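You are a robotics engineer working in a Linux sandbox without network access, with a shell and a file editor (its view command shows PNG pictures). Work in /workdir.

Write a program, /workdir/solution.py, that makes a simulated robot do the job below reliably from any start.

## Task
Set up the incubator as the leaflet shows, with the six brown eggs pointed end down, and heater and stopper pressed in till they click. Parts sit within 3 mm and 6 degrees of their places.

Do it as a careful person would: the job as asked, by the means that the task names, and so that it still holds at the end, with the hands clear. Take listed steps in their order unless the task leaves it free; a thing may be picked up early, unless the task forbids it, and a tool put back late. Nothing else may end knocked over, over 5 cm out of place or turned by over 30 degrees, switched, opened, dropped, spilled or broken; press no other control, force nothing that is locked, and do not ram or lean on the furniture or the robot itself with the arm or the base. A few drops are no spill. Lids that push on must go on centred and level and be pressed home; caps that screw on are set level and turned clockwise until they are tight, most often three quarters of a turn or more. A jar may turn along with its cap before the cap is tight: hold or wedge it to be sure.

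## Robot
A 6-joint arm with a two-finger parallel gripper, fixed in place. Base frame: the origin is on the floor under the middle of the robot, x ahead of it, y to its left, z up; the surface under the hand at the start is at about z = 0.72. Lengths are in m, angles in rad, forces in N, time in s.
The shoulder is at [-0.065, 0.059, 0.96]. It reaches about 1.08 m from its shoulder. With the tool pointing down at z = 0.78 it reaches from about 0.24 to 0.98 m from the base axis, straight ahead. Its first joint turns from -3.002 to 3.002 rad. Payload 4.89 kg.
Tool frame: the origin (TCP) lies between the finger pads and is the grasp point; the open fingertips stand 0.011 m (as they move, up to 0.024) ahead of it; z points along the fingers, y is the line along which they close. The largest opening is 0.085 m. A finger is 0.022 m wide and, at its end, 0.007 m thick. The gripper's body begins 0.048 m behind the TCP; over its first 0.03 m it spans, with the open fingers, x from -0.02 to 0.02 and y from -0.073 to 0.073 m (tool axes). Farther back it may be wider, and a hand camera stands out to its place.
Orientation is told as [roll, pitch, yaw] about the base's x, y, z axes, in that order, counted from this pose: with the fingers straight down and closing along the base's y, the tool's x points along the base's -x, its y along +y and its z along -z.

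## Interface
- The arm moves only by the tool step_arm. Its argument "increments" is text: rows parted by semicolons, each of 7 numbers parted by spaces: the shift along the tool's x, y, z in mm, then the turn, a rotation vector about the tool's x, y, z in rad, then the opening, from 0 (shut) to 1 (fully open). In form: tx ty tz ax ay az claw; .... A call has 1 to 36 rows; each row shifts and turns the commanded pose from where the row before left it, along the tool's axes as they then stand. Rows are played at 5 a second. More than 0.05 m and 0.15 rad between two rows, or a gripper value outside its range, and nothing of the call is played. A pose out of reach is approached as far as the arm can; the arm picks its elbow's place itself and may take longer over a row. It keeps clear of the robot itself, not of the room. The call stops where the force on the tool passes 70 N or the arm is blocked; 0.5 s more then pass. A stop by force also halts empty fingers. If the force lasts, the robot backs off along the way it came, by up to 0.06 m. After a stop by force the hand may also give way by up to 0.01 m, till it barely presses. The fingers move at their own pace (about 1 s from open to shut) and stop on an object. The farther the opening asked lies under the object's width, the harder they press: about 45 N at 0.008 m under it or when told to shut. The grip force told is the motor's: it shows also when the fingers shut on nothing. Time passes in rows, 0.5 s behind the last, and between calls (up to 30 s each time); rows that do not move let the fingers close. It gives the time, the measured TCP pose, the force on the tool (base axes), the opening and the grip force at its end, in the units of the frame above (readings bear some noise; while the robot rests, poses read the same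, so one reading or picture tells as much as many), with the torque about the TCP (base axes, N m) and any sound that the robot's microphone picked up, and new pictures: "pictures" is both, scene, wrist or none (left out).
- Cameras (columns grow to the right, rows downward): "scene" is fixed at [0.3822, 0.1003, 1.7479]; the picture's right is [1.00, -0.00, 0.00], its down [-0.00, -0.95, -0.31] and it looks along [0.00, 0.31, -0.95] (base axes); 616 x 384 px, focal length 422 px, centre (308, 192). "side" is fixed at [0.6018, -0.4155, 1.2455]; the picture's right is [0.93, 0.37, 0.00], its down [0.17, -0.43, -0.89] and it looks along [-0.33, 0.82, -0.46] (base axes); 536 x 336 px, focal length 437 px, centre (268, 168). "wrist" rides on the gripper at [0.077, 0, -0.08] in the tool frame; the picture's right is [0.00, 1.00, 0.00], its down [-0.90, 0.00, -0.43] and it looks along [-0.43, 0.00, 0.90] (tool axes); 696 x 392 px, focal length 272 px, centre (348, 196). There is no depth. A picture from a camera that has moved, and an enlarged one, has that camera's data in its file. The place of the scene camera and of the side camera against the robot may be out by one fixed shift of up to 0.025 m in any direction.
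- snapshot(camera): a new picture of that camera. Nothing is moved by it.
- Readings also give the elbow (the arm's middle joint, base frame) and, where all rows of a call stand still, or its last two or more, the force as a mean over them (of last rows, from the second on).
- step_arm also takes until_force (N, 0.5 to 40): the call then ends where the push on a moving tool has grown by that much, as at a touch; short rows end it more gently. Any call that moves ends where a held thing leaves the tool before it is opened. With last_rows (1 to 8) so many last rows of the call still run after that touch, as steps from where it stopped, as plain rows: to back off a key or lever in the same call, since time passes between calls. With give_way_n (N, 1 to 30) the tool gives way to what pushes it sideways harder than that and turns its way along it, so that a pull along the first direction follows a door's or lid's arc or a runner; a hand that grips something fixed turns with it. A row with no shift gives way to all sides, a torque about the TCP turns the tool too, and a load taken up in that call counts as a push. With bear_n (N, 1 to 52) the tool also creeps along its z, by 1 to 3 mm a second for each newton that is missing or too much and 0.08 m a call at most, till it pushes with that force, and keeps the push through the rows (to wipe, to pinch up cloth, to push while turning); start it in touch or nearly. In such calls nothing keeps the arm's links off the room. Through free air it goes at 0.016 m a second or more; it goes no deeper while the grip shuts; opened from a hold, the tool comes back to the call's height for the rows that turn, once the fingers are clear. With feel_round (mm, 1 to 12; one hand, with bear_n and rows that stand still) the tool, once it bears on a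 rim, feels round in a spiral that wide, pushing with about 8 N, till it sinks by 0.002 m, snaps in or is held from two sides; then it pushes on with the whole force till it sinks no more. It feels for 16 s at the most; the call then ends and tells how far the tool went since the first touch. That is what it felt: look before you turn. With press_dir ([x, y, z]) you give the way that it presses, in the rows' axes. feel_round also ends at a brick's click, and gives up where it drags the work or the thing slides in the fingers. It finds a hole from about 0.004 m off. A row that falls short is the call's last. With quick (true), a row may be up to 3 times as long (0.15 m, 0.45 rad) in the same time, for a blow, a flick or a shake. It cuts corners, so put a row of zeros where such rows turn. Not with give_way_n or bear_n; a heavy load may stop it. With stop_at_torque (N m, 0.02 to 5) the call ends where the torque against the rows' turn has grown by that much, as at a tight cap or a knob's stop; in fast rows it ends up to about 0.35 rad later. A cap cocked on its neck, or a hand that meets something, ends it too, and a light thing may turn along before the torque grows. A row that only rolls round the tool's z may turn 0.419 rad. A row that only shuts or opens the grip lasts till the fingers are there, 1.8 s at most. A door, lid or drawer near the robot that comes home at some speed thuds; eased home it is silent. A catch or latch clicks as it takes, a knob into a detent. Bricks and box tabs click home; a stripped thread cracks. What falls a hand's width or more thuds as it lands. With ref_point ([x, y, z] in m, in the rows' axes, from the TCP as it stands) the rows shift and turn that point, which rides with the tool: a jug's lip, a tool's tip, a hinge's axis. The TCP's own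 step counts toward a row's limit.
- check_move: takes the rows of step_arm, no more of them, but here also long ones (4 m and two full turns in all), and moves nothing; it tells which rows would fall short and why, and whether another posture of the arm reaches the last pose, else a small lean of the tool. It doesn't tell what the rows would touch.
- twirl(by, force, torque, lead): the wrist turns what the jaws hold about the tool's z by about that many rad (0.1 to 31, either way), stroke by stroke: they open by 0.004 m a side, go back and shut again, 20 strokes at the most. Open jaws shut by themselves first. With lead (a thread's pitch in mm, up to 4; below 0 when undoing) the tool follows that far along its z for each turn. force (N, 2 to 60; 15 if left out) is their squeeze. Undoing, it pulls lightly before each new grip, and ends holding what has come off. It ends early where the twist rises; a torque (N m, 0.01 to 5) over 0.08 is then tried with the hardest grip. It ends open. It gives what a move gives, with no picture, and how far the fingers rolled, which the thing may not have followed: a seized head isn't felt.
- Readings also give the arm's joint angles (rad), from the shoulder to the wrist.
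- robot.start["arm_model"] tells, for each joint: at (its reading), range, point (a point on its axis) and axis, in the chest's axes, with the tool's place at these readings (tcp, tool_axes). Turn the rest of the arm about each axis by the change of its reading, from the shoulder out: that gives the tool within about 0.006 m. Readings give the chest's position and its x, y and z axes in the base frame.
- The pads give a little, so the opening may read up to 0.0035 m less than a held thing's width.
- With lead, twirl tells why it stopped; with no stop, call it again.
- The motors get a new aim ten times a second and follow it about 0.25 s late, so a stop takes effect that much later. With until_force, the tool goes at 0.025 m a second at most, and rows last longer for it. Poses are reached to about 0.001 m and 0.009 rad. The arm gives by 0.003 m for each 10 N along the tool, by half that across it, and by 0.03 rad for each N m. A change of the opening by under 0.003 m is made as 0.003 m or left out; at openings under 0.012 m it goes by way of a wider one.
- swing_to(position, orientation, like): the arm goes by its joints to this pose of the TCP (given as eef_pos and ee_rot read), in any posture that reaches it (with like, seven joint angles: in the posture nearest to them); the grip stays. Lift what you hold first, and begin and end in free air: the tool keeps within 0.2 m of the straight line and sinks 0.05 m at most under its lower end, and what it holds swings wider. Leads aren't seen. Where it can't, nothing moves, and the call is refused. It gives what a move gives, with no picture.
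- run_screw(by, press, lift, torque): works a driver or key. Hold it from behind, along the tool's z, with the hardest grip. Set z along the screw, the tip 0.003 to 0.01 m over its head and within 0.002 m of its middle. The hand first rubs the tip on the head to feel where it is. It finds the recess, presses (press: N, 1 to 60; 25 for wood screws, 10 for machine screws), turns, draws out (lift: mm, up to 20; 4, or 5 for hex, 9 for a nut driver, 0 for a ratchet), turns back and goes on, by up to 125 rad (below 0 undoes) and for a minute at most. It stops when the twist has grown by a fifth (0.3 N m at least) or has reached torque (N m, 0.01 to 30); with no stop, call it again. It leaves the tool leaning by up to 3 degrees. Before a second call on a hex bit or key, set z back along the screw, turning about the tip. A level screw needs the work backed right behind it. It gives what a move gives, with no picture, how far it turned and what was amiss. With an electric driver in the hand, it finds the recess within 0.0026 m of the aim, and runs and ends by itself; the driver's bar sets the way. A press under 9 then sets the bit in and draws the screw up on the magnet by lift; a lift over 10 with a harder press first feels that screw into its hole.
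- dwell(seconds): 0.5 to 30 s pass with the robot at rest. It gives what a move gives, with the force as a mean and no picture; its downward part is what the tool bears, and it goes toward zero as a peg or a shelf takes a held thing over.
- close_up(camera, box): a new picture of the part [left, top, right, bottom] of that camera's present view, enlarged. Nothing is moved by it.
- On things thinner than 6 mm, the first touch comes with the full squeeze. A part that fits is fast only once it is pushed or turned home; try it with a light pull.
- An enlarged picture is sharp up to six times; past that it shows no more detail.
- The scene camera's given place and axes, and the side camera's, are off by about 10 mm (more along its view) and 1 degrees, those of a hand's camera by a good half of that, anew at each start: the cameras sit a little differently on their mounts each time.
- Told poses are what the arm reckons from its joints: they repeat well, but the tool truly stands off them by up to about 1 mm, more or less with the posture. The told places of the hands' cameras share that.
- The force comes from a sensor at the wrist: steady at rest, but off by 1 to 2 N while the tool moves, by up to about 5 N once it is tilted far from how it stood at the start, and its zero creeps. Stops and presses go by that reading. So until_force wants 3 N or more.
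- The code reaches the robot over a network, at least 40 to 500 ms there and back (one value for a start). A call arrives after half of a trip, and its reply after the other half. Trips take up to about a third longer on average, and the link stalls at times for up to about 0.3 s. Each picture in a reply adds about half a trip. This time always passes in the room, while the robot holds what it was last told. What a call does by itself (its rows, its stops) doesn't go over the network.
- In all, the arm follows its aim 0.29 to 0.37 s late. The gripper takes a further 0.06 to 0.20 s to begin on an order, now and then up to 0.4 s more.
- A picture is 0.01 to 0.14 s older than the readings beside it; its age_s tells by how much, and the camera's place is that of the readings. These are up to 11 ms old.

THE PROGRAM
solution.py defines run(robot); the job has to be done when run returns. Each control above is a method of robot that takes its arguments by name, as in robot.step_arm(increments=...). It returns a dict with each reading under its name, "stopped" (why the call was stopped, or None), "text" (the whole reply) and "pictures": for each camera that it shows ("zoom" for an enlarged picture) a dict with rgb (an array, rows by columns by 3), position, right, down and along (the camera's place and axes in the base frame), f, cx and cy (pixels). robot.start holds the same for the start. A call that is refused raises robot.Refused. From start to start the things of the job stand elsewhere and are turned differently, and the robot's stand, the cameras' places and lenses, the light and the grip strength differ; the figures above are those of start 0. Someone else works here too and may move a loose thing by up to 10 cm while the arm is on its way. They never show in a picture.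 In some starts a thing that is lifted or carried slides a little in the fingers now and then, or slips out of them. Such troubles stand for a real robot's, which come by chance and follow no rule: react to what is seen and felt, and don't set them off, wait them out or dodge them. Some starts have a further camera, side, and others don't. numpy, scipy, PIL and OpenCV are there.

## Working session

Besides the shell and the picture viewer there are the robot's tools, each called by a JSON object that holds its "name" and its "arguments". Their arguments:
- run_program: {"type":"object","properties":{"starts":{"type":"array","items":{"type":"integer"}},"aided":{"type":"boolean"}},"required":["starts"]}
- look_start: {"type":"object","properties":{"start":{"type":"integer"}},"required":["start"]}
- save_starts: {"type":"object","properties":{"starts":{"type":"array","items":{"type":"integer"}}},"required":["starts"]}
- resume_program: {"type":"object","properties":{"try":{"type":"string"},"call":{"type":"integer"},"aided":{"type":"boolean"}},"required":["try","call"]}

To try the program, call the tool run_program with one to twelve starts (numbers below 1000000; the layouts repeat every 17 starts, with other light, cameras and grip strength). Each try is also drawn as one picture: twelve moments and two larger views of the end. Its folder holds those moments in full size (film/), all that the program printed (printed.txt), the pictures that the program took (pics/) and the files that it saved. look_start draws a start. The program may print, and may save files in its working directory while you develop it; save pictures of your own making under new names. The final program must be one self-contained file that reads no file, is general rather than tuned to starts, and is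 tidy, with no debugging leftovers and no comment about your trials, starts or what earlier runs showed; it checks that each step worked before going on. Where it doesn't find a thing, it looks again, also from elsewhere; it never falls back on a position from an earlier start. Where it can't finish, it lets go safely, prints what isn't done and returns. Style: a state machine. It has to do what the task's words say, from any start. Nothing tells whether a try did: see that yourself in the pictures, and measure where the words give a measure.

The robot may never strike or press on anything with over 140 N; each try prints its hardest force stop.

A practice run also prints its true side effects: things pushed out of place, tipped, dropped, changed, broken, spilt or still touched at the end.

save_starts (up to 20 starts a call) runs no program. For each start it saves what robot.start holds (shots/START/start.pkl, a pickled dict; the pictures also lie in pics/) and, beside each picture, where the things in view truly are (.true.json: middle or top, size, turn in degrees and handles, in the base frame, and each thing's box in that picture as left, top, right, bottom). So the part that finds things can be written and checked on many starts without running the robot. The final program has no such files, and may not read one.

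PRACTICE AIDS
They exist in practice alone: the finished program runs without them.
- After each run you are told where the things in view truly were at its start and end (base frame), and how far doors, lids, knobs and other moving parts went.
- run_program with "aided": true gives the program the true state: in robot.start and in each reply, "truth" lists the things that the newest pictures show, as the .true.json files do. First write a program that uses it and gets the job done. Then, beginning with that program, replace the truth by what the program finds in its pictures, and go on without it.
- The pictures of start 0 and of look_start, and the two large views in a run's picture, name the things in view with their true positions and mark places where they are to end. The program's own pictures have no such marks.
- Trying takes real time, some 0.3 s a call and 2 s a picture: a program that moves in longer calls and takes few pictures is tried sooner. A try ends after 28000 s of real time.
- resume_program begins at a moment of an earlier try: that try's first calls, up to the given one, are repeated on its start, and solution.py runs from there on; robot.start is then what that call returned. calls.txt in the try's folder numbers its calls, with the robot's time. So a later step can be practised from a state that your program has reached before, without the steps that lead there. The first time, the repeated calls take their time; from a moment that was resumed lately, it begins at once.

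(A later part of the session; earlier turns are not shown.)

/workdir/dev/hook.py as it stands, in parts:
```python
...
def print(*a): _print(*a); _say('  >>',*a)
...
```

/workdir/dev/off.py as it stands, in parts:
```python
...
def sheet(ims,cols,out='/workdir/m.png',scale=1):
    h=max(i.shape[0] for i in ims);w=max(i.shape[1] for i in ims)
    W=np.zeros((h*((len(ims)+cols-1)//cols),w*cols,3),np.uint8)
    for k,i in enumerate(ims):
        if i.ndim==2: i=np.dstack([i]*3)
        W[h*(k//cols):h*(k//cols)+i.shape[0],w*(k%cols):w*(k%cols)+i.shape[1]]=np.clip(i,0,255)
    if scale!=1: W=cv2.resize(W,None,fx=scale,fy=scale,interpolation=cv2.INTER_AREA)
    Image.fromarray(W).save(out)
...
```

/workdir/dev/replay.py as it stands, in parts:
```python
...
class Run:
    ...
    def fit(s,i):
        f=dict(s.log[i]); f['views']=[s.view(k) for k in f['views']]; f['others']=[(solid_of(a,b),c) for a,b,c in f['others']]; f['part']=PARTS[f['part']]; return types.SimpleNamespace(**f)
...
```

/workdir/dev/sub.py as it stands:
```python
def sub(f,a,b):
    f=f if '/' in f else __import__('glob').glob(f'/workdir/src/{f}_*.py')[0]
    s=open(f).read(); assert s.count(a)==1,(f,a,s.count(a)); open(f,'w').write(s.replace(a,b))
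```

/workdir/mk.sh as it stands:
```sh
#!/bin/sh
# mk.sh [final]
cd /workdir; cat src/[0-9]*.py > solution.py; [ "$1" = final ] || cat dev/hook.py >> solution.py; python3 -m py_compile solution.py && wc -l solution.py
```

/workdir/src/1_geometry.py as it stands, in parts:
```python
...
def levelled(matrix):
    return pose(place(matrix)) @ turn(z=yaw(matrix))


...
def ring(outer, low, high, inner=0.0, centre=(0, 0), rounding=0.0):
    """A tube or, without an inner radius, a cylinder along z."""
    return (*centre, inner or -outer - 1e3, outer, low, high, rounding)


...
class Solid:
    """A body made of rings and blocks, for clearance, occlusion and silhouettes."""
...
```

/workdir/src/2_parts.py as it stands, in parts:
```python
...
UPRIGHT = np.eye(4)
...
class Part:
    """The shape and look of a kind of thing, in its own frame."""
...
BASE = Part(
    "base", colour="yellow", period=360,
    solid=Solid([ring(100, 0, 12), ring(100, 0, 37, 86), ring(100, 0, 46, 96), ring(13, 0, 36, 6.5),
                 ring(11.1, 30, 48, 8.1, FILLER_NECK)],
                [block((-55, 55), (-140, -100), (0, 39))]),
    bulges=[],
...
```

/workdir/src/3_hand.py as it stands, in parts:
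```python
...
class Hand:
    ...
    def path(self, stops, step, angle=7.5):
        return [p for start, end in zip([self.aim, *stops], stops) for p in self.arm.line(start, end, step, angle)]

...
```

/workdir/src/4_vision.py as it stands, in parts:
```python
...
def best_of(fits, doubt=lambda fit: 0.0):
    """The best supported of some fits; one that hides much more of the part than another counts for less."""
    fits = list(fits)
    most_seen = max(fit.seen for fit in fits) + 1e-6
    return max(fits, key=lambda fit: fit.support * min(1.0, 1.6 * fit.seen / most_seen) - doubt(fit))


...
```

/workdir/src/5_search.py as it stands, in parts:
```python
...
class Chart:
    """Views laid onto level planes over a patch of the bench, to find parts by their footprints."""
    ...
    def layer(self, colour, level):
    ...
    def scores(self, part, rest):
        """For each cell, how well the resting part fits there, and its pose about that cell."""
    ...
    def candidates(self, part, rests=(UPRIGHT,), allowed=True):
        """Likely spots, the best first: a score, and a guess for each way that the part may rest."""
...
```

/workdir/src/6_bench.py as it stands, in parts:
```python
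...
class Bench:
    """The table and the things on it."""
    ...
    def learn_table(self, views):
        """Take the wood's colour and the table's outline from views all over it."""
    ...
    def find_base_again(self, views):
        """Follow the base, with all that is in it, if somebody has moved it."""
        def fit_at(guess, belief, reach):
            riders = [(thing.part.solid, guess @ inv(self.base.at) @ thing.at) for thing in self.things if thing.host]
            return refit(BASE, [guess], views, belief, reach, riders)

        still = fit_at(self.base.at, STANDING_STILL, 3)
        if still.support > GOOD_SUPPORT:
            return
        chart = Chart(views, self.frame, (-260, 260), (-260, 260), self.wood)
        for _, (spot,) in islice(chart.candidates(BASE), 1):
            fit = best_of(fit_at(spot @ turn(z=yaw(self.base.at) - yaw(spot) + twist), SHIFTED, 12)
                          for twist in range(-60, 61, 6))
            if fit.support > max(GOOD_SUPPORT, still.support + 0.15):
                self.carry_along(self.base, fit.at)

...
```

```bash
cd /workdir && cat src/2_parts.py && cat > t.py <<'E'
exec(open('dev/replay.py').read().split("if __name__")[0])
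r=Run('035_start117')
f=r.fit(205)
frame=levelled(r.log[196]['at'])
b=Bench(r.log[196]['at']); b.learn_table(f.views); print(b.wood)
chart=Chart(f.views,frame,(-260,260),(-260,260),b.wood)
s,_=chart.scores(BASE,UPRIGHT); print(s.max(), chart.grid.reshape(-1,3)[s.argmax()])
L=chart.layer('yellow',BASE.level)
ims=[v.rgb.astype(np.uint8) for v in f.views]
ims.append(cv2.resize(np.uint8(np.dstack([L]*3)*255),(392,392)))
ims[-1]=np.pad(ims[-1],((0,0),(0,696-392),(0,0)))
sheet(ims,2)
E
python3 t.py
```

```text
# --------------------------------------------------------------------------- the parts

LIGHTER, DARKER, ANY = 1.0, -1.0, 0.0     # how the inside of an edge differs from its outside
BLUER = np.array([-1.0, 0.0, 1.0])
UPRIGHT = np.eye(4)


@dataclass(frozen=True)
class Grip:
    """The fingers close across a part's z axis at this height, their tips reaching depth beyond it."""
    width: float
    height: float
    depth: float
    squeeze: float = 8.0        # how far under the width they are told to go
    sides: tuple = ()           # headings of the tool round the axis; none given means any
    leans: tuple = (0,)

    def tool(self, side, lean):
        """The tool's pose in the part's frame; a lean above 0 brings the camera toward the part's foot."""
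        return (shift(z=self.height) @ turn(z=side) @ turn(y=-lean) @ DOWN
                @ shift(z=self.depth - tip_length(self.width)))


@dataclass(eq=False)
class Part:
    """The shape and look of a kind of thing, in its own frame."""
    name: str
    solid: Solid
    colour: str
    bulges: list                # (points of a convex piece, sense): its silhouette is an edge
    creases: list = ()          # (curve, sense): edges that show from above
    soles: list = ()            # (curve, sense): edges that show from below
    seams: list = ()            # (curve, sense): edges that show from all round
    count: int = 1
    period: float = 0.0         # the turn about z that leaves it alike; 0 for a round part
    rests: tuple = (UPRIGHT,)   # how it stands or lies on the table as a rule
    upsets: tuple = ()          # how else it may land when it falls
    grips: tuple = ()
    hides_itself: bool = True
    level: float = 0.0          # the height at which its colour shows best as it stands, if not its middle
    border: float = 30.0        # how much of its footprint, from the outline in, tells it apart

    def edges(self, eye):
        return [*[(contour(points, eye), sense) for points, sense in self.bulges], *self.seams,
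                *[(curve, sense) for curve, sense in self.creases if eye[2] > curve[0, 2] + 10],
                *[(curve, sense) for curve, sense in self.soles if eye[2] < curve[0, 2] - 10]]


@dataclass(eq=False)
class Thing:
    """A part as it was last seen and, once it is seated, the thing that it sits in."""
    part: Part
    at: np.ndarray
    seated: bool = False
    host: "Thing" = None
    clicked: bool = False

    @property
    def middle(self):
        return apply(self.at, self.part.solid.middle)

    @property
    def body(self):
        return self.part.solid, self.at


def contour(points, eye, count=64):
    """Evenly spread points on the silhouette of a convex point set, counter-clockwise as seen."""
    local = (points - eye) @ swing(UP, unit(eye - points.mean(0)))[:3, :3]
    flat = (1000 * local[:, :2] / -local[:, 2:]).astype(np.float32)
    order = cv2.convexHull(flat, returnPoints=False).ravel()
    order = np.r_[order, order[0]]
    run = np.r_[0, np.cumsum(norm(np.diff(flat[order], axis=0), axis=1))]
    spots = (np.arange(count) + 0.5) / count * run[-1]
    return np.stack([np.interp(spots, run, points[order, k]) for k in range(3)], 1)


def lathe(*profile):
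    return np.vstack([circle(radius, z, count=48) for radius, z in profile])


def rim(outer, inner, z, centre=(0, 0), count=24):
    """The two edges of a ring's bright top."""
    return [(circle(outer, z, centre, count), LIGHTER), (circle(inner, z, centre, count), DARKER)]


def sides(corners, sense, count=6):
    return [(line, sense) for line in polygon(corners, count)]


def lying(angle, height):
    """A part tipped over by an angle, with its foot at this height."""
    return shift(z=height) @ turn(y=angle)


POT_SEATS = [(-48.0, 0.0), (48.0, 0.0)]
FILLER_NECK = (30.0, -122.0)
CUPS = [(60 * cos(angle), 60 * sin(angle)) for angle in range(0, 360, 60)]
STAND_RINGS = [(x, y) for x in (-66, 0, 66) for y in (-33, 33)]
DIAL_TICKS, DIAL_GAP, DIAL_NEEDLE = range(-30, 211, 20), range(230, 311, 20), 153.5
SHAFT_POST, SPARE_POST = (85.0, 28.0), (11.2, 10.6)
ANY_LEAN = tuple(range(-170, 181, 10))

BASE = Part(
    "base", colour="yellow", period=360,
    solid=Solid([ring(100, 0, 12), ring(100, 0, 37, 86), ring(100, 0, 46, 96), ring(13, 0, 36, 6.5),
                 ring(11.1, 30, 48, 8.1, FILLER_NECK)],
                [block((-55, 55), (-140, -100), (0, 39))]),
    bulges=[],
    creases=[*rim(100, 95.9, 46, count=72), (circle(85.7, 37, count=72), DARKER), (circle(13, 36.2, count=24), ANY),
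             *sides(hexagon(12.5, 36.2), DARKER, 3), *rim(11.1, 8.1, 48, FILLER_NECK),
             *[edge for seat in POT_SEATS for edge in sides(rectangle(20.55, 31.55, 18.3, seat), LIGHTER)],
             *[edge for seat in POT_SEATS for edge in sides(rectangle(18, 29, 18.3, seat), DARKER)]])

POT = Part(
    "water pot", colour="blue", count=2, period=180,
    solid=Solid(blocks=[block((-17, 17), (-28, 28), (0, 21))]),
    bulges=[(np.vstack([circle(radius, z, corner[:2], 16) for corner in rectangle(13.05, 23.95, 0)
                        for radius, z in ((3.4, 0.2), (3.9, 20.8))]), BLUER)],
    creases=sides(rectangle(15.2, 26.15, 20.95), DARKER),
    upsets=(lying(90, 17), lying(180, 21)),
    grips=(Grip(55.7, 15, 6, 3, (0, 180)), Grip(33.9, 15, 6, 3, (90, 270)),
           Grip(55.7, 17, 3.5, 3, (0, 180)), Grip(33.9, 17, 3.5, 3, (90, 270)),
           Grip(55.7, 15, 4, 3, (0, 180), ANY_LEAN), Grip(55.7, 8, 4, 3, (0, 180), ANY_LEAN)))

SHAFT = Part(
    "drive shaft", colour="black", period=60,
    solid=Solid([ring(6, 0, 70)]),
    bulges=[(np.vstack([hexagon(9.1, 0), hexagon(11.9, 2), hexagon(11.9, 68), hexagon(9.1, 70)]), DARKER)],
    creases=sides(hexagon(9.1, 70), LIGHTER, 4),
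    rests=(shift(z=6),), upsets=(lying(90, 6),), level=56,
    grips=(Grip(11.9, 54, 16, 8, tuple(range(30, 360, 60))), Grip(13.2, 54, -0.5, 8, tuple(range(0, 360, 60)), (-60, 60))))

CARRIER = Part(
    "egg carrier", colour="white", period=60,
    solid=Solid([ring(83, 0, 4), ring(15, 0, 40, 6.5), *[ring(21.6, 0, 20, 18.5, cup) for cup in CUPS]]),
    bulges=[],
    creases=[(circle(83, 4, count=60), LIGHTER), (circle(15, 40, count=24), LIGHTER),
             *sides(hexagon(12.25, 40), DARKER, 3), *[edge for cup in CUPS for edge in rim(21.6, 18.5, 20, cup)]],
    level=8, grips=(Grip(30, 27, 13),))

EGG = Part(
    "egg", colour="brown", count=6,
    solid=Solid([ring(0, 22, 34, rounding=20.8)]), hides_itself=False,
    bulges=[(lathe(*[(20.76 * sin(t) * (1 - 0.12 * cos(t)), max(0, 26.65 - 28.32 * cos(t)))
                     for t in range(5, 180, 5)]), ANY)],
    rests=(UPRIGHT, lying(81, 16)), upsets=(lying(180, 55),),
    grips=(Grip(41.6, 30, 12, 6.5, leans=ANY_LEAN), Grip(41.6, 30, 6, 6.5, leans=ANY_LEAN)))

DOME = Part(
    "dome", colour="grey",
    solid=Solid([ring(93, 0, 63), ring(78, 0, 70), ring(55, 0, 77), ring(36, 0, 83), ring(26.2, 0, 100)]),
    hides_itself=False, bulges=[],
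    creases=[(circle(radius, z, count=count), ANY) for radius, z, count in ((93, 62, 72), (26.15, 99.8, 40), (21.4, 99.8, 40))],
    grips=(Grip(52.4, 93.5, 6.5),))

HEATER = Part(
    "heater", colour="yellow",
    solid=Solid([ring(28, 10, 32), ring(21, 0, 10)]),
    bulges=[(lathe((28, 10), (28, 32)), ANY)],
    creases=[(circle(28, 32, count=48), LIGHTER), (circle(5, 32, count=16), DARKER)],
    soles=[(circle(21, 0), DARKER)],
    upsets=(lying(90, 28), lying(180, 32)),
    grips=(Grip(56, 22, 10), Grip(56, 19, 6, leans=ANY_LEAN)))

THERMOMETER = Part(
    "thermometer", colour="white",
    solid=Solid([ring(17, 58, 72), ring(3, 0, 58)]),
    bulges=[(lathe((16, 58), (17, 59), (17, 71), (16, 72)), ANY), (lathe((1.5, 0), (3, 4), (3, 58)), ANY)],
    creases=[(circle(16, 72), ANY)], seams=[(circle(17, 59), ANY), (circle(17, 71), ANY)],
    rests=(lying(90, 17), lying(76, 2.2)), upsets=(lying(180, 72),),
    grips=(Grip(34, 65, 8, leans=ANY_LEAN), Grip(34, 65, 4, leans=ANY_LEAN),
           Grip(6, 42, 5, 3, leans=ANY_LEAN), Grip(6, 26, 5, 3, leans=ANY_LEAN)))

STOPPER = Part(
    "stopper", colour="blue",
    solid=Solid([ring(11, 8, 21), ring(8, 0, 8)]),
    bulges=[(lathe((11, 8), (11, 20), (10, 21)), BLUER)],
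    creases=[(circle(10, 21, count=24), ANY)],
    soles=[(circle(7.5, 0, count=24), DARKER)],
    rests=(UPRIGHT, lying(60, 5.5)), upsets=(lying(90, 11), lying(180, 21)),
    grips=(Grip(22, 15.5, 6, leans=ANY_LEAN), Grip(22, 14, 3, leans=ANY_LEAN), Grip(22, 11, 2, leans=ANY_LEAN)))

BOARD = Part(
    "parts board", colour="pale", period=180, level=6, border=10,
    solid=Solid([ring(15, 0, 30, 7.5, SHAFT_POST), ring(13, 0, 45.5, 3.6, SPARE_POST)],
                [block((-110, 110), (-55, 55), (0, 6))]),
    bulges=[],
    creases=[*sides(rectangle(110, 55, 6), LIGHTER, 16), (circle(15, 30, SHAFT_POST, 20), ANY),
             *rim(13, 3.6, 45.5, SPARE_POST, 16)])

STAND = Part(
    "egg stand", colour="pale", period=180, level=8, border=6,
    solid=Solid([ring(24, 0, 24, 18.5, centre) for centre in STAND_RINGS], [block((-95, 95), (-62.5, 62.5), (0, 8))]),
    bulges=[],
    creases=[*sides(rectangle(95, 62.5, 8), LIGHTER, 12),
             *[edge for centre in STAND_RINGS for edge in rim(24, 18.5, 24, centre, 20)]])

HOOP = Part("iron hoop", colour="grey", solid=Solid([ring(76.5, 0, 20, 60)]), level=20, border=15,
            bulges=[], creases=[(circle(76.5, 20), ANY), (circle(60, 20), ANY)])

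LEAFLET = Part("leaflet", colour="grey", period=360, solid=Solid(blocks=[block((-210, 210), (0, 5), (0, 325))]),
               rests=(turn(x=-33),), level=2, bulges=[], creases=[(segment((-210, 0, 1), (210, 0, 1), 40, 0.02), ANY)])


@dataclass(frozen=True, eq=False)
class Step:
    """A step of the leaflet: a part goes into seats of its host, entering them by depth."""
    part: Part
    host: Part
    seats: list
    depth: float
    short: float = 0.0          # how far above its seat it may be let go
    clicks: bool = False
    reviews: tuple = ()         # the parts to look over from all sides once the step is done


STEPS = (Step(POT, BASE, [shift(*seat, 12) for seat in POT_SEATS], depth=6.5, short=2),
         Step(SHAFT, BASE, [shift(z=16)], depth=20),
         Step(CARRIER, SHAFT, [shift(z=20.8)], depth=50),
         Step(EGG, CARRIER, [shift(*cup, 4) for cup in CUPS], depth=16, short=4, reviews=(EGG,)),
         Step(DOME, BASE, [shift(z=37)], depth=9),
         Step(HEATER, DOME, [shift(z=90.3)], depth=10, short=1, clicks=True),
         Step(THERMOMETER, HEATER, [shift(z=-26.4)], depth=58, short=14),
         Step(STOPPER, BASE, [shift(*FILLER_NECK, 40)], depth=8, short=3, clicks=True,
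              reviews=(DOME, HEATER, THERMOMETER, STOPPER)))
STEP_OF = {step.part: step for step in STEPS}
[ 0.2  -0.41  4.82]
0.13876063 [20.5  1.   0. ]
```

View /workdir/m.png

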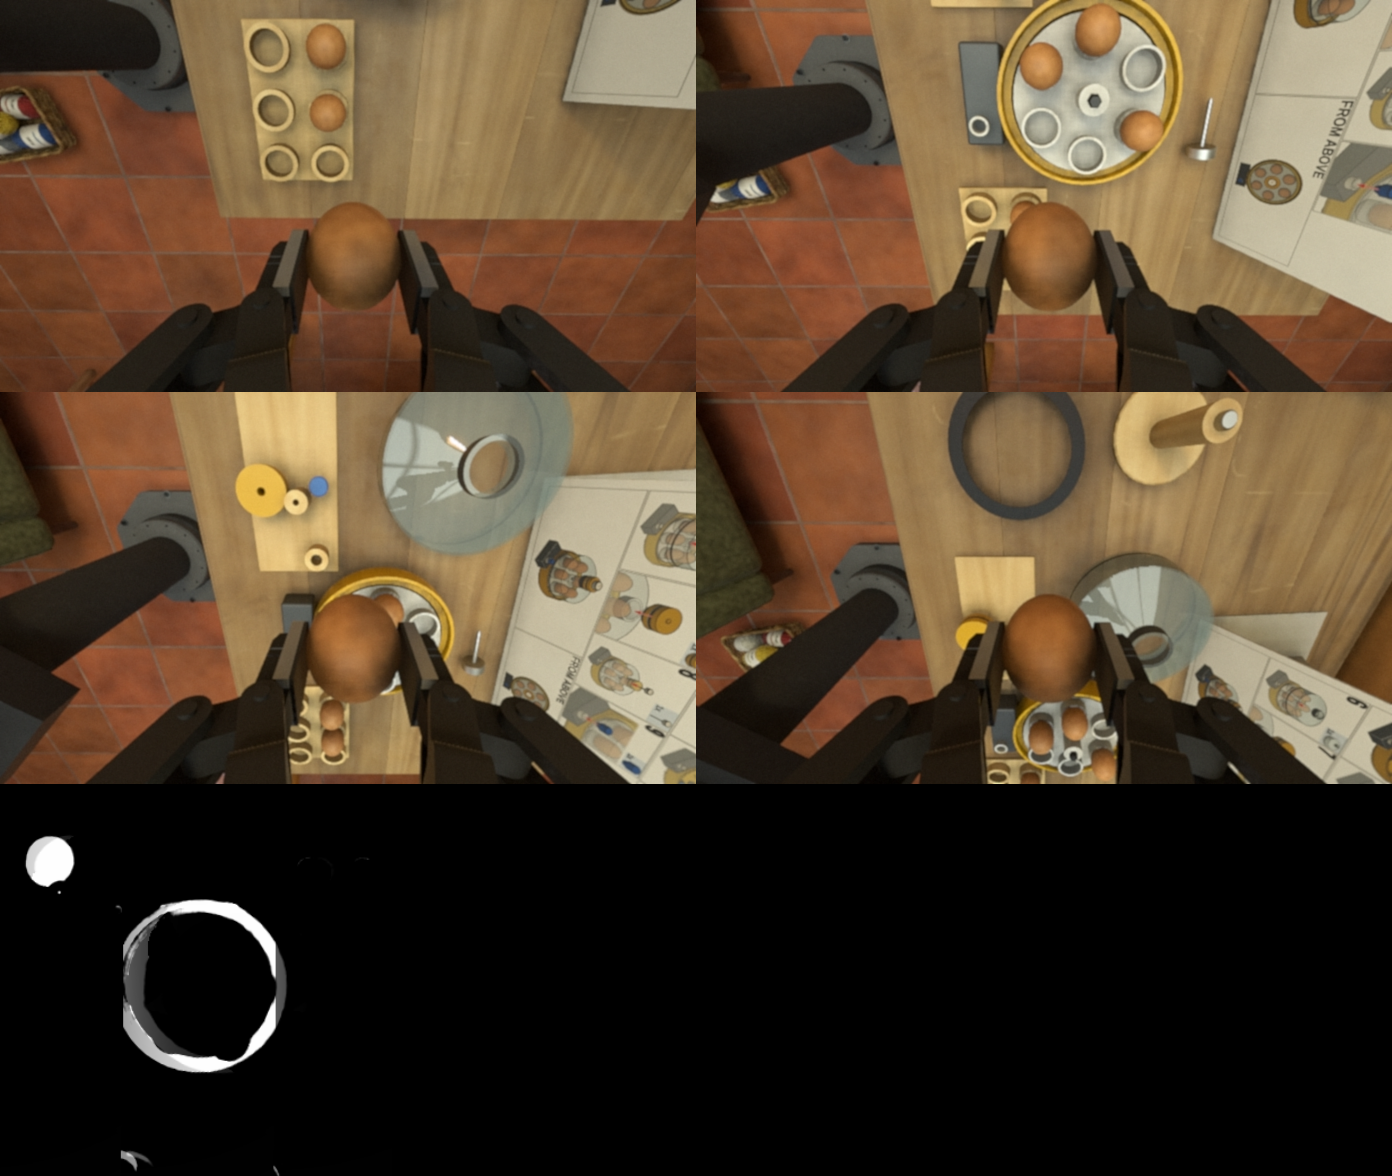

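```bash
cd /workdir && cat > t.py <<'E'
exec(open('dev/sub.py').read())
sub('2','''POT = Part(
    "water pot"''','''BASE_WALL = Part("base's wall", colour="yellow", solid=Solid([ring(100, 0, 46)]), level=40, border=14, bulges=[])

POT = Part(
    "water pot"''')
sub('6','islice(chart.candidates(BASE), 1):\n            fit = best_of(fit_at','islice(chart.candidates(BASE_WALL), 1):\n            fit = best_of(fit_at')
E
python3 t.py; ./mk.sh; cat dev/off.py | head -30; cat > t.py <<'E'
exec(open('dev/replay.py').read().split("if __name__")[0])
import time
for d in sorted(glob.glob('runs/03[1-5]_*')):
    if not os.path.exists(d+'/fits.pkl'): continue
    r=Run(d.split('/')[1])
    idx=[i for i,f in enumerate(r.log) if f['state']=='survey' and f['part']=='base' and len(f['views'])==4]
    seen=set(); idx=[i for i in idx if not (tuple(r.log[i]['views']) in seen or seen.add(tuple(r.log[i]['views'])))]
    first=[i for i,f in enumerate(r.log) if f['state']=='survey'][0]
    cal=[f for f in r.log if f['state']=='calibrate'][-3:]; cal=max(cal,key=lambda f:f['support'])
    b=Bench(cal['at']); b.learn_table(r.fit(first).views)
    for i in idx[::max(1,len(idx)//3)]:
        f=r.fit(i)
        chart=Chart(f.views,b.frame,(-260,260),(-260,260),b.wood)
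        s,_=chart.scores(BASE_WALL,UPRIGHT); print(d,i,len(f.others),f'{f.support:.2f}',round(float(s.max()),2), chart.grid.reshape(-1,3)[s.argmax()])
E
python3 t.py
```

```text
2103 solution.py
# offline harness: python3 -c "exec(open('dev/off.py').read()); ..."
import glob, pickle, json, time, sys, types
exec(''.join(open(f).read() for f in sorted(glob.glob('/workdir/src/[0-9]*.py'))))
from PIL import Image
np.set_printoptions(precision=2,suppress=True,linewidth=200)
NAMES={'incubator base':BASE,'blue water pot':POT,'stem thermometer':THERMOMETER,'brown egg':EGG,'clear dome':DOME,'white egg carrier':CARRIER,'black drive shaft':SHAFT,'yellow heater':HEATER,'blue filler stopper':STOPPER,'wooden egg stand':STAND,'incubator parts board':BOARD}
def load(s):
    d=pickle.load(open(glob.glob(f'/workdir/runs/01[012]_start{s}/data.pkl')[0],'rb'))
    d['start']=pickle.load(open(f'/workdir/shots/{s}/start.pkl','rb'))
    b=[t for t in d['truth'] if t['name']=='incubator base'][0]
    d['B']=pose(np.array(b['centre'])*1000*[1,1,0]+[0,0,720])@turn(z=b['yaw'])@shift(y=20)
    return d
def views_of(d,tag,mount):
    return [View(l,l['frame'],mount,[(gripper(round(l['opening'])),l['hand'])]) for l in d['log'] if l['tag']==tag]
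def draw(view,things,colour=(0,255,0),img=None,others=(),k=1):
    img=cv2.resize(view.rgb.astype(np.uint8),None,fx=k,fy=k,interpolation=cv2.INTER_CUBIC) if img is None else img
    for part,at in things:
        t=Trace(part,at,view,others)
        for p in (view.project(apply(at,t.points))+.5)*k-.5: cv2.circle(img,(int(round(p[0]*16)),int(round(p[1]*16))),12,colour,-1,cv2.LINE_AA,4)
    return img
def sheet(ims,cols,out='/workdir/m.png',scale=1):
    h=max(i.shape[0] for i in ims);w=max(i.shape[1] for i in ims)
    W=np.zeros((h*((len(ims)+cols-1)//cols),w*cols,3),np.uint8)
    for k,i in enumerate(ims):
        if i.ndim==2: i=np.dstack([i]*3)
        W[h*(k//cols):h*(k//cols)+i.shape[0],w*(k%cols):w*(k%cols)+i.shape[1]]=np.clip(i,0,255)
    if scale!=1: W=cv2.resize(W,None,fx=scale,fy=scale,interpolation=cv2.INTER_AREA)
    Image.fromarray(W).save(out)
def cal_of(d):
    if d['start'] is load14['start'] if False else False: passTraceback (most recent call last):
  File "/workdir/t.py", line 4, in <module>
    if not os.path.exists(d+'/fits.pkl'): continue
           ^^
NameError: name 'os' is not defined. Did you mean: 'cos'? Or did you forget to import 'os'?
```

```bash
cd /workdir && sed -i 's/^import time/import time,os/' t.py && python3 t.py
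```

```text
runs/031_start102 52 0 0.66 0.69 [ 2.5 -0.5  0. ]
runs/031_start102 320 9 0.69 0.55 [1. 1. 0.]
runs/031_start102 453 9 0.74 0.46 [1. 1. 0.]
runs/031_start102 586 9 0.71 0.51 [ 1.  -0.5  0. ]
runs/031_start105 57 0 0.79 0.69 [-0.5 -0.5  0. ]
runs/031_start105 179 3 0.78 0.69 [-0.5  1.   0. ]
runs/031_start105 347 11 0.71 0.26 [-9.5 -6.5  0. ]
runs/031_start105 432 13 0.72 0.22 [-9.5  1.   0. ]
runs/031_start113 53 0 0.67 0.69 [-2.  1.  0.]
runs/031_start113 367 12 0.53 0.23 [10.  7.  0.]
runs/031_start113 559 12 0.59 0.28 [8.5 5.5 0. ]
runs/031_start113 756 12 0.59 0.22 [ 8.5 -0.5  0. ]
runs/031_start3 55 0 0.67 0.71 [-2.  -0.5  0. ]
runs/031_start3 361 9 0.66 0.5 [-0.5 -0.5  0. ]
runs/031_start3 521 9 0.66 0.47 [-0.5 -0.5  0. ]
runs/031_start3 680 9 0.68 0.53 [-0.5 -0.5  0. ]
runs/034_start109 61 1 0.67 0.7 [-0.5 -0.5  0. ]
runs/034_start109 361 12 0.56 0.23 [-9.5 -6.5  0. ]
runs/034_start109 491 12 0.58 0.28 [-8. -8.  0.]
runs/034_start109 665 12 0.56 0.22 [-9.5 -0.5  0. ]
runs/034_start110 61 1 0.76 0.69 [-0.5 -0.5  0. ]
runs/034_start110 395 12 0.57 0.23 [-9.5 -6.5  0. ]
runs/034_start110 554 12 0.64 0.29 [-9.5 -6.5  0. ]
runs/034_start110 704 12 0.62 0.23 [-9.5 -0.5  0. ]
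runs/034_start115 61 1 0.76 0.7 [-0.5 -0.5  0. ]
runs/034_start115 187 6 0.77 0.53 [1. 1. 0.]
runs/034_start115 337 12 0.68 0.29 [-11.  -5.   0.]
runs/034_start116 62 1 0.62 0.69 [1. 1. 0.]
runs/034_start116 164 3 0.60 0.67 [2.5 1.  0. ]
runs/034_start116 359 11 0.56 0.26 [-9.5 -6.5  0. ]
runs/034_start116 470 13 0.40 0.23 [-11.   -0.5   0. ]
runs/035_start111 57 0 0.12 0.7 [-0.5 -0.5  0. ]
runs/035_start111 522 7 0.17 0.54 [-0.5 -0.5  0. ]
runs/035_start111 892 7 0.13 0.54 [-0.5 -0.5  0. ]
runs/035_start111 1264 7 0.11 0.53 [-0.5 -0.5  0. ]
runs/035_start117 53 0 0.13 0.71 [-0.5 -0.5  0. ]
runs/035_start117 378 7 0.12 0.54 [ 1.  -0.5  0. ]
runs/035_start117 616 7 0.12 0.51 [ 1.  -0.5  0. ]
runs/035_start117 891 7 0.14 0.56 [-0.5 -0.5  0. ]
```

```bash
cd /workdir && grep -n "slid\|load#" runs/035_start111/log.txt | cut -c1-200 | head -70; cat src/3_hand.py | sed -n 1,200p
```

```text
17:   load#55 [0.94 [0.   0.62 0.95] -0.0] [0.97 [-0.41  0.63  1.44] -2.0] slide 1.1
25:   load#118 [0.95 [-0.    0.08  0.02] -0.0] [0.94 [-0.83  0.19  0.86] -2.5] slide 0.1
45:   load#125 [0.70 [-0.    0.57  0.57] 0.0] [0.97 [-1.43  0.87  1.75] -0.6] slide 0.8
64:   load#132 [0.78 [-0.    0.97 -0.1 ] -0.0] [0.78 [-1.22  0.93  1.14] 0.5] slide 1.0
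101:   load#180 [0.96 [-0.    0.36  0.39] -0.0] [1.00 [-1.63  0.34  1.9 ] 3.8] slide 0.5
123:   load#190 [0.80 [-0.01  0.32  0.88] -0.0] [0.98 [-2.28  0.64  3.33] 4.8] slide 6.1
124:  >> the egg has slid 6 mm in the fingers
127:   load#191 [0.94 [-0.01  0.04 -0.09] 0.0] [0.96 [-0.05  0.04 -0.02] 0.2] slide 0.1
149:   load#201 [0.89 [0.   0.52 0.34] -0.0] [1.00 [-1.76  0.48  1.95] 4.1] slide 4.4
150:  >> the egg has slid 4 mm in the fingers
154:   load#202 [0.98 [-0.01 -0.   -0.1 ] 0.0] [1.00 [-0.13  0.    0.05] 0.6] slide 0.1
176:   load#212 [0.87 [-0.    0.01  0.69] -0.0] [1.00 [-1.96 -0.02  2.54] 4.2] slide 5.0
177:  >> the egg has slid 5 mm in the fingers
180:   load#213 [1.00 [-0.02 -0.04 -0.28] -0.0] [1.00 [-0.09 -0.04 -0.27] -0.1] slide 0.3
188:   load#242 [1.00 [-0.    0.01 -0.03] -0.0] [1.00 [-0.05  0.01 -0.02] -0.1] slide 0.0
194:   load#245 [1.00 [ 0.   -0.02  0.01] -0.0] [1.00 [-0.06 -0.02  0.04] 0.0] slide 0.0
202:   load#273 [0.65 [-0.14  0.48 -2.  ] 0.0] [0.80 [-1.66  0.33 -0.89] -1.2] slide 2.5
205:   load#274 [0.82 [0.   0.03 0.04] -0.0] [0.82 [-0.4   0.06  0.31] -0.0] slide 0.1
220:   load#279 [0.87 [-0.    0.6   0.77] 0.0] [1.00 [-1.76  0.56  2.5 ] 4.5] slide 5.0
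221:  >> the egg has slid 5 mm in the fingers
224:   load#280 [0.98 [-0.    0.03  0.  ] -0.0] [0.98 [-0.08  0.04  0.06] 0.1] slide 0.0
232:   load#306 [1.00 [0.   0.02 0.02] -0.0] [0.98 [ 0.01  0.03 -0.02] -0.1] slide 0.0
240:   load#334 [0.98 [-0.   -0.02 -0.01] -0.0] [0.98 [-0.03 -0.03 -0.01] -0.1] slide 0.0
248:   load#363 [1.00 [0.   0.03 0.03] 0.0] [0.98 [ 0.02  0.04 -0.01] 0.0] slide 0.0
251:   load#364 [1.00 [-0.   -0.01 -0.  ] -0.0] [0.98 [ 0.06  0.   -0.09] -0.1] slide 0.0
265:   load#369 [0.76 [0.   0.51 1.08] -0.0] [1.00 [-2.1   0.53  3.19] 4.7] slide 5.8
266:  >> the egg has slid 6 mm in the fingers
269:   load#370 [1.00 [-0.    0.03 -0.01] -0.0] [1.00 [-0.17  0.04  0.14] 0.3] slide 0.0
277:   load#398 [1.00 [-0.   -0.01 -0.01] 0.0] [1.00 [-0.14 -0.    0.16] 0.5] slide 0.0
285:   load#427 [1.00 [ 0.   -0.01  0.01] 0.0] [1.00 [-0.13 -0.01  0.15] 0.3] slide 0.0
293:   load#457 [0.82 [-0.06  0.19 -0.67] -0.0] [0.78 [-0.7   0.18 -0.2 ] 0.3] slide 0.7
296:   load#458 [0.86 [0.   0.02 0.01] -0.0] [0.84 [-0.67 -0.    0.52] 0.4] slide 0.0
311:   load#463 [0.85 [0.   0.75 0.38] 0.0] [0.94 [-1.4   0.82  1.89] 3.9] slide 4.1
312:  >> the egg has slid 4 mm in the fingers
315:   load#464 [1.00 [0.   0.05 0.07] 0.0] [1.00 [-0.11  0.06  0.21] 0.5] slide 0.1
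323:   load#491 [0.98 [-0.03 -0.01 -0.37] -0.0] [0.92 [-0.15 -0.   -0.38] -0.6] slide 0.4
331:   load#520 [0.84 [-0.    0.05 -0.03] -0.0] [0.88 [ 0.17  0.05 -0.22] -0.5] slide 0.1
339:   load#549 [0.96 [ 0.   -0.05  0.05] -0.0] [0.90 [-0.42 -0.07  0.36] -0.2] slide 0.1
342:   load#550 [0.96 [-0.   -0.02 -0.  ] -0.0] [0.88 [-0.32 -0.04  0.2 ] -0.4] slide 0.0
357:   load#555 [0.71 [-0.    0.31  0.71] 0.0] [0.94 [-1.71  0.35  2.46] 4.0] slide 4.7
358:  >> the egg has slid 5 mm in the fingers
361:   load#556 [0.94 [0.   0.04 0.03] 0.0] [0.94 [-0.21  0.04  0.24] 0.5] slide 0.1
369:   load#582 [0.94 [ 0.   -0.02  0.01] -0.0] [0.94 [-0.11 -0.02  0.11] 0.2] slide 0.0
377:   load#611 [0.82 [0.   0.12 0.04] -0.0] [0.90 [ 0.55  0.02 -0.64] -1.1] slide 0.1
385:   load#640 [0.76 [-0.01  0.2  -0.19] -0.0] [0.65 [ 0.75  0.21 -0.93] -0.1] slide 0.3
388:   load#641 [0.73 [-0.    0.01 -0.  ] -0.0] [0.69 [ 0.46 -0.03 -0.53] -0.6] slide 0.0
402:   load#646 [0.91 [-0.    0.65  0.5 ] -0.0] [1.00 [-1.74  0.63  2.17] 4.5] slide 4.8
403:  >> the egg has slid 5 mm in the fingers
406:   load#647 [1.00 [0.   0.06 0.02] -0.0] [1.00 [-0.12  0.07  0.12] 0.2] slide 0.1
414:   load#674 [1.00 [0.   0.01 0.  ] 0.0] [1.00 [-0.04  0.01  0.03] 0.1] slide 0.0
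422:   load#703 [0.98 [0.   0.01 0.  ] 0.0] [0.98 [-0.08  0.01  0.1 ] 0.3] slide 0.0
430:   load#732 [0.98 [-0.   -0.   -0.02] 0.0] [1.00 [ 0.2   0.   -0.07] 0.1] slide 0.0
433:   load#733 [0.98 [0. 0. 0.] 0.0] [1.00 [ 0.19  0.01 -0.05] 0.1] slide 0.0
447:   load#738 [0.83 [-0.    1.04 -0.01] 0.0] [0.98 [-1.62  1.01  1.56] 4.2] slide 4.2
448:  >> the egg has slid 4 mm in the fingers
451:   load#739 [0.98 [0.01 0.06 0.08] -0.0] [1.00 [-0.19  0.06  0.22] 0.2] slide 0.1
459:   load#767 [0.98 [0.   0.03 0.03] -0.0] [0.98 [-0.26  0.06  0.26] 0.4] slide 0.0
467:   load#796 [0.94 [-0.   -0.03 -0.02] -0.0] [0.94 [-0.04 -0.02 -0.05] -0.3] slide 0.0
475:   load#825 [0.94 [ 0.   -0.02  0.01] -0.0] [0.92 [-0.07 -0.03 -0.01] -0.4] slide 0.0
478:   load#826 [0.94 [-0.   -0.   -0.01] -0.0] [0.92 [-0.07 -0.   -0.02] -0.4] slide 0.0
492:   load#831 [0.89 [-0.    0.85  0.43] 0.0] [0.98 [-1.6   0.79  1.98] 3.9] slide 4.3
493:  >> the egg has slid 4 mm in the fingers
496:   load#832 [0.98 [0.   0.11 0.01] 0.0] [0.98 [-0.14  0.11  0.16] 0.4] slide 0.1
504:   load#860 [0.98 [ 0.   -0.04  0.04] 0.0] [0.98 [-0.24 -0.04  0.29] 0.6] slide 0.1
512:   load#890 [0.98 [-0.    0.01 -0.04] 0.0] [0.98 [-0.17  0.01  0.16] 0.6] slide 0.0
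520:   load#919 [1.00 [ 0.   -0.03  0.04] 0.0] [1.00 [-0.24 -0.01  0.31] 0.7] slide 0.1
523:   load#920 [1.00 [-0.    0.01 -0.01] 0.0] [1.00 [-0.23  0.02  0.24] 0.6] slide 0.0
537:   load#925 [0.77 [ 0.   -0.21  0.42] 0.0] [0.85 [-1.15 -0.29  1.85] 4.6] slide 4.1
538:  >> the egg has slid 4 mm in the fingers
541:   load#926 [0.76 [0.   0.02 0.02] -0.0] [0.73 [-0.96 -0.02  0.82] 0.1] slide 0.0


# ------------------------------------------------------------------------ arm and hand

DOWN = turn(y=180)          # the tool's axes with the fingers straight down, at zero yaw
FULL_OPENING = 85.0
FINGER_LINK = 57.15
GIVE = 0.3                  # how far the arm gives along the tool for each newton


def tip_length(opening):
    """How far the fingertips stand ahead of the TCP; the fingers move on an arc."""
    return FINGER_LINK * np.sqrt(1 - (opening / 2 / FINGER_LINK - sin(5.5)) ** 2) - 32.6


def finger_blocks(opening):
    half, tip = opening / 2, tip_length(opening)
    elbow = 63 + 0.13 * opening
    slabs = [(11, half, half + 7, tip - 7, tip), (11, half, half + 13.5, tip - 39, tip - 7),
             (14, half, half + 22, tip - 45, tip - 39), (15, half, half + 32, tip - 55, tip - 45),
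             (18, half, (half + 32 + elbow) / 2 + 3, tip - 72, tip - 55), (18, 0, elbow, -100, tip - 72)]
    return [block((-x, x), (side * near, side * far), (back, front))
            for x, near, far, back, front in slabs for side in (-1, 1)]


@lru_cache(maxsize=None)
def gripper(opening):
    """The hand as the camera on it sees it, for an opening in whole mm."""
    return Solid(blocks=finger_blocks(opening) + [block((-20, 20), (-35, 35), (-100, -48))])


@lru_cache(maxsize=None)
def gripper_skin(opening):
    """Points on the fingers, the body and the camera, in the tool's frame."""
    points = [circle(42, z, count=16) for z in range(-240, -80, 20)]
    camera = block((45, 100), (-25, 25), (-115, -72))
    for x, y, z, a, b, c in [*gripper(opening).blocks, camera]:
        pitch = 5.6 if z > -20 else 13
        axes = [np.linspace(-half, half, int(np.ceil(2 * half / pitch)) + 1) for half in (a, b, c)]
        grid = np.stack(np.meshgrid(*axes), -1).reshape(-1, 3)
        points.append(grid[(np.abs(grid) > np.array([a, b, c]) - 1e-6).sum(1) >= (1 if z > -20 else 2)] + (x, y, z))
    return np.vstack(points)


class Arm:
    """Closed-form postures of the arm, from the model that the robot tells."""

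    def __init__(self, start):
        model = start["arm_model"]
        points = 1000 * (np.array(model["point"]) + start["chest position"])
        tcp = 1000 * (np.array(model["tcp"]) + start["chest position"])
        left, roll = unit(np.array(model["axis"][1])), unit(np.array(model["axis"][6]))
        wrist = points[6] + roll * np.dot(points[5] - points[6], roll)

        def in_plane(vector):
            return norm(vector - left * np.dot(vector, left))

        self.shoulder = points[0]
        self.stretch = in_plane(points[3] - points[1]) + in_plane(points[4] - points[3])
        self.wrist_link = in_plane(wrist - points[4])
        self.wrist_offset = np.dot(wrist - points[4], left)
        self.side = np.dot(wrist - self.shoulder, left)
        self.tool_length = norm(tcp - wrist)

    def heading(self, point):
        """The first joint's angle that brings the wrist to this point."""
        ray = (point - self.shoulder)[:2]
        return bearing(ray) - np.degrees(np.arcsin(min(1.0, self.side / norm(ray))))

    def posture(self, tool):
        """The wrist's joints, and the strain of the posture: 0 is easy, over 1 not to be had."""
        wrist = place(tool) - self.tool_length * tool[:3, 2]
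        heading = self.heading(wrist)
        left = np.array([-sin(heading), cos(heading), 0])
        link = unit(np.cross(tool[:3, 2], left))
        joint = wrist - self.wrist_link * link
        span = norm(joint - self.side * left - self.shoulder)
        twist = self.lean_and_twist(tool)[1] - self.heading(place(tool))
        roll = twist + wrap(-bearing((-np.dot(link, tool[:3, 0]), np.dot(link, tool[:3, 1]))) - twist)
        strain = max(0.0, (span - self.stretch + 40) / 37, (260 - span) / 70, (abs(roll) - 110) / 57,
                     (abs(angle_between(tool[:3, 2], left) - 90) - 45) / 25)
        return np.array([wrist, joint, joint - self.wrist_offset * left]), strain

    def lean_and_twist(self, tool):
        """The tool's lean from upright and its yaw, counted so that the last joint stays in range."""
        lean = swing(-UP, tool[:3, 2])
        heading = self.heading(place(tool))
        return turn_vector(lean), heading + wrap(bearing((inv(lean) @ tool @ DOWN)[:3, 0]) - heading)

    def line(self, start, end, step, angle=7.5):
        """Poses along the straight way from start (left out) to end."""
        (lean_0, twist_0), (lean_1, twist_1) = self.lean_and_twist(start), self.lean_and_twist(end)
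        turning = np.hypot(norm(lean_1 - lean_0), twist_1 - twist_0) + 0.3 * norm(lean_1 - lean_0)
        count = int(max(1, np.ceil(norm(place(end) - place(start)) / step), np.ceil(turning / angle)))
        return [pose(place(start) + share * (place(end) - place(start)))
                @ turn(*(lean_0 + share * (lean_1 - lean_0))) @ turn(z=twist_0 + share * (twist_1 - twist_0)) @ DOWN
                for share in np.arange(1, count + 1) / count]


class Motion(Enum):
    ARRIVED = "the move is done"
    TOUCHED = "the hand met something"
    SHORT = "a pose was out of reach"
    LOST = "the part has slipped out of the fingers"


class Hand:
    """Moves the tool to absolute poses and keeps its latest readings."""

    def __init__(self, robot):
        self.robot = robot
        self.arm = Arm(robot.start)
        self.sounds = []
        self._read(robot.start)
        self.aim = self.pose.copy()
        self.asked = min(FULL_OPENING, self.opening)

    def _read(self, reply):
        rotation = Rotation.from_euler("xyz", reply["ee_rot"]).as_matrix()
        self.pose = pose(1000 * np.array(reply["eef_pos"]), rotation) @ DOWN
        self.opening = 1000 * reply["gripper_width"]
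        self.squeeze = reply["finger_force"]
        self.force = np.array(reply["force"])
        self.sounds += re.findall("snap|click|pop", str(reply.get("heard", "")))

    def heard_click(self):
        """Whether a part was heard to snap in, and not to pop out again."""
        return self.sounds[-1:] in (["snap"], ["click"])

    def _rows(self, poses):
        rows = []
        for before, after in zip([self.aim, *poses], poses):
            step = inv(before) @ after
            numbers = [*place(step), *np.radians(turn_vector(step)), self.asked / FULL_OPENING]
            rows.append(" ".join(f"{number:.5f}" for number in numbers))
        return "; ".join(rows)

    def follow(self, poses, **options):
        """Play one row for each pose."""
        for first in range(0, len(poses), 36):
            batch = poses[first:first + 36]
            reply = self.robot.step_arm(increments=self._rows(batch), **options)
            self._read(reply)
            if reply["stopped"] or "out of reach" in reply["text"]:
                self.aim = self.pose.copy()
                why = reply["stopped"] or ""
                return Motion.TOUCHED if "force" in why or "blocked" in why else Motion.LOST if why else Motion.SHORT
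            self.aim = batch[-1].copy()
            if norm(self.force) < 6:
                self._trim_aim()
        return Motion.ARRIVED

    def _trim_aim(self):
        """Keep the reckoned aim within the motors' resolution of the measured pose."""
        offset = np.clip(place(self.aim) - place(self.pose), -0.7, 0.7)
        angles = np.clip(turn_vector(self.aim @ inv(self.pose)), -0.33, 0.33)
        self.aim = pose(place(self.pose) + offset, (turn(*angles) @ self.pose)[:3, :3])

    def path(self, stops, step, angle=7.5):
        return [p for start, end in zip([self.aim, *stops], stops) for p in self.arm.line(start, end, step, angle)]

    def move(self, *stops, step=45.0, **options):
        return self.follow(self.path(stops, step), **options)

    def can_reach(self, *stops):
        poses = self.path(stops, 150, 30)[:36]
        try:
            return "every row is in reach" in self.robot.check_move(increments=self._rows(poses))["text"]
        except self.robot.Refused:
            return False

    def centre(self, goal, point=(0, 0, 0), tolerance=0.6):
        """Go to a nearby pose and take out what is left of the error at a point that rides with the tool."""
        motion = self.move(goal, step=10)
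        for _ in range(2):
            error = apply(goal, point) - apply(self.pose, point)
            if motion is not Motion.ARRIVED or norm(error[:2]) < tolerance:
                break
            motion = self.follow([pose(0.8 * error) @ self.aim])
        return motion

    def grip(self, opening):
        self.asked = float(np.clip(opening, 0, FULL_OPENING))
        return self.follow([self.aim] * 3)

    def bear(self, force):
        """Push along the tool with this force, and keep the push."""
        self._read(self.robot.step_arm(increments=self._rows([self.aim] * 8), bear_n=force))
        self.aim = self.pose @ shift(z=GIVE * np.dot(self.force, -self.pose[:3, 2]))

    def feel_round(self, radius, force):
        """Feel for a hole round the spot where the load touches, and push it down there."""
        self._read(self.robot.step_arm(increments=self._rows([self.aim] * 3), bear_n=force, feel_round=radius,
                                       press_dir=[round(float(-value), 4) for value in self.aim[2, :3]]))
        self.aim = self.pose.copy()
```

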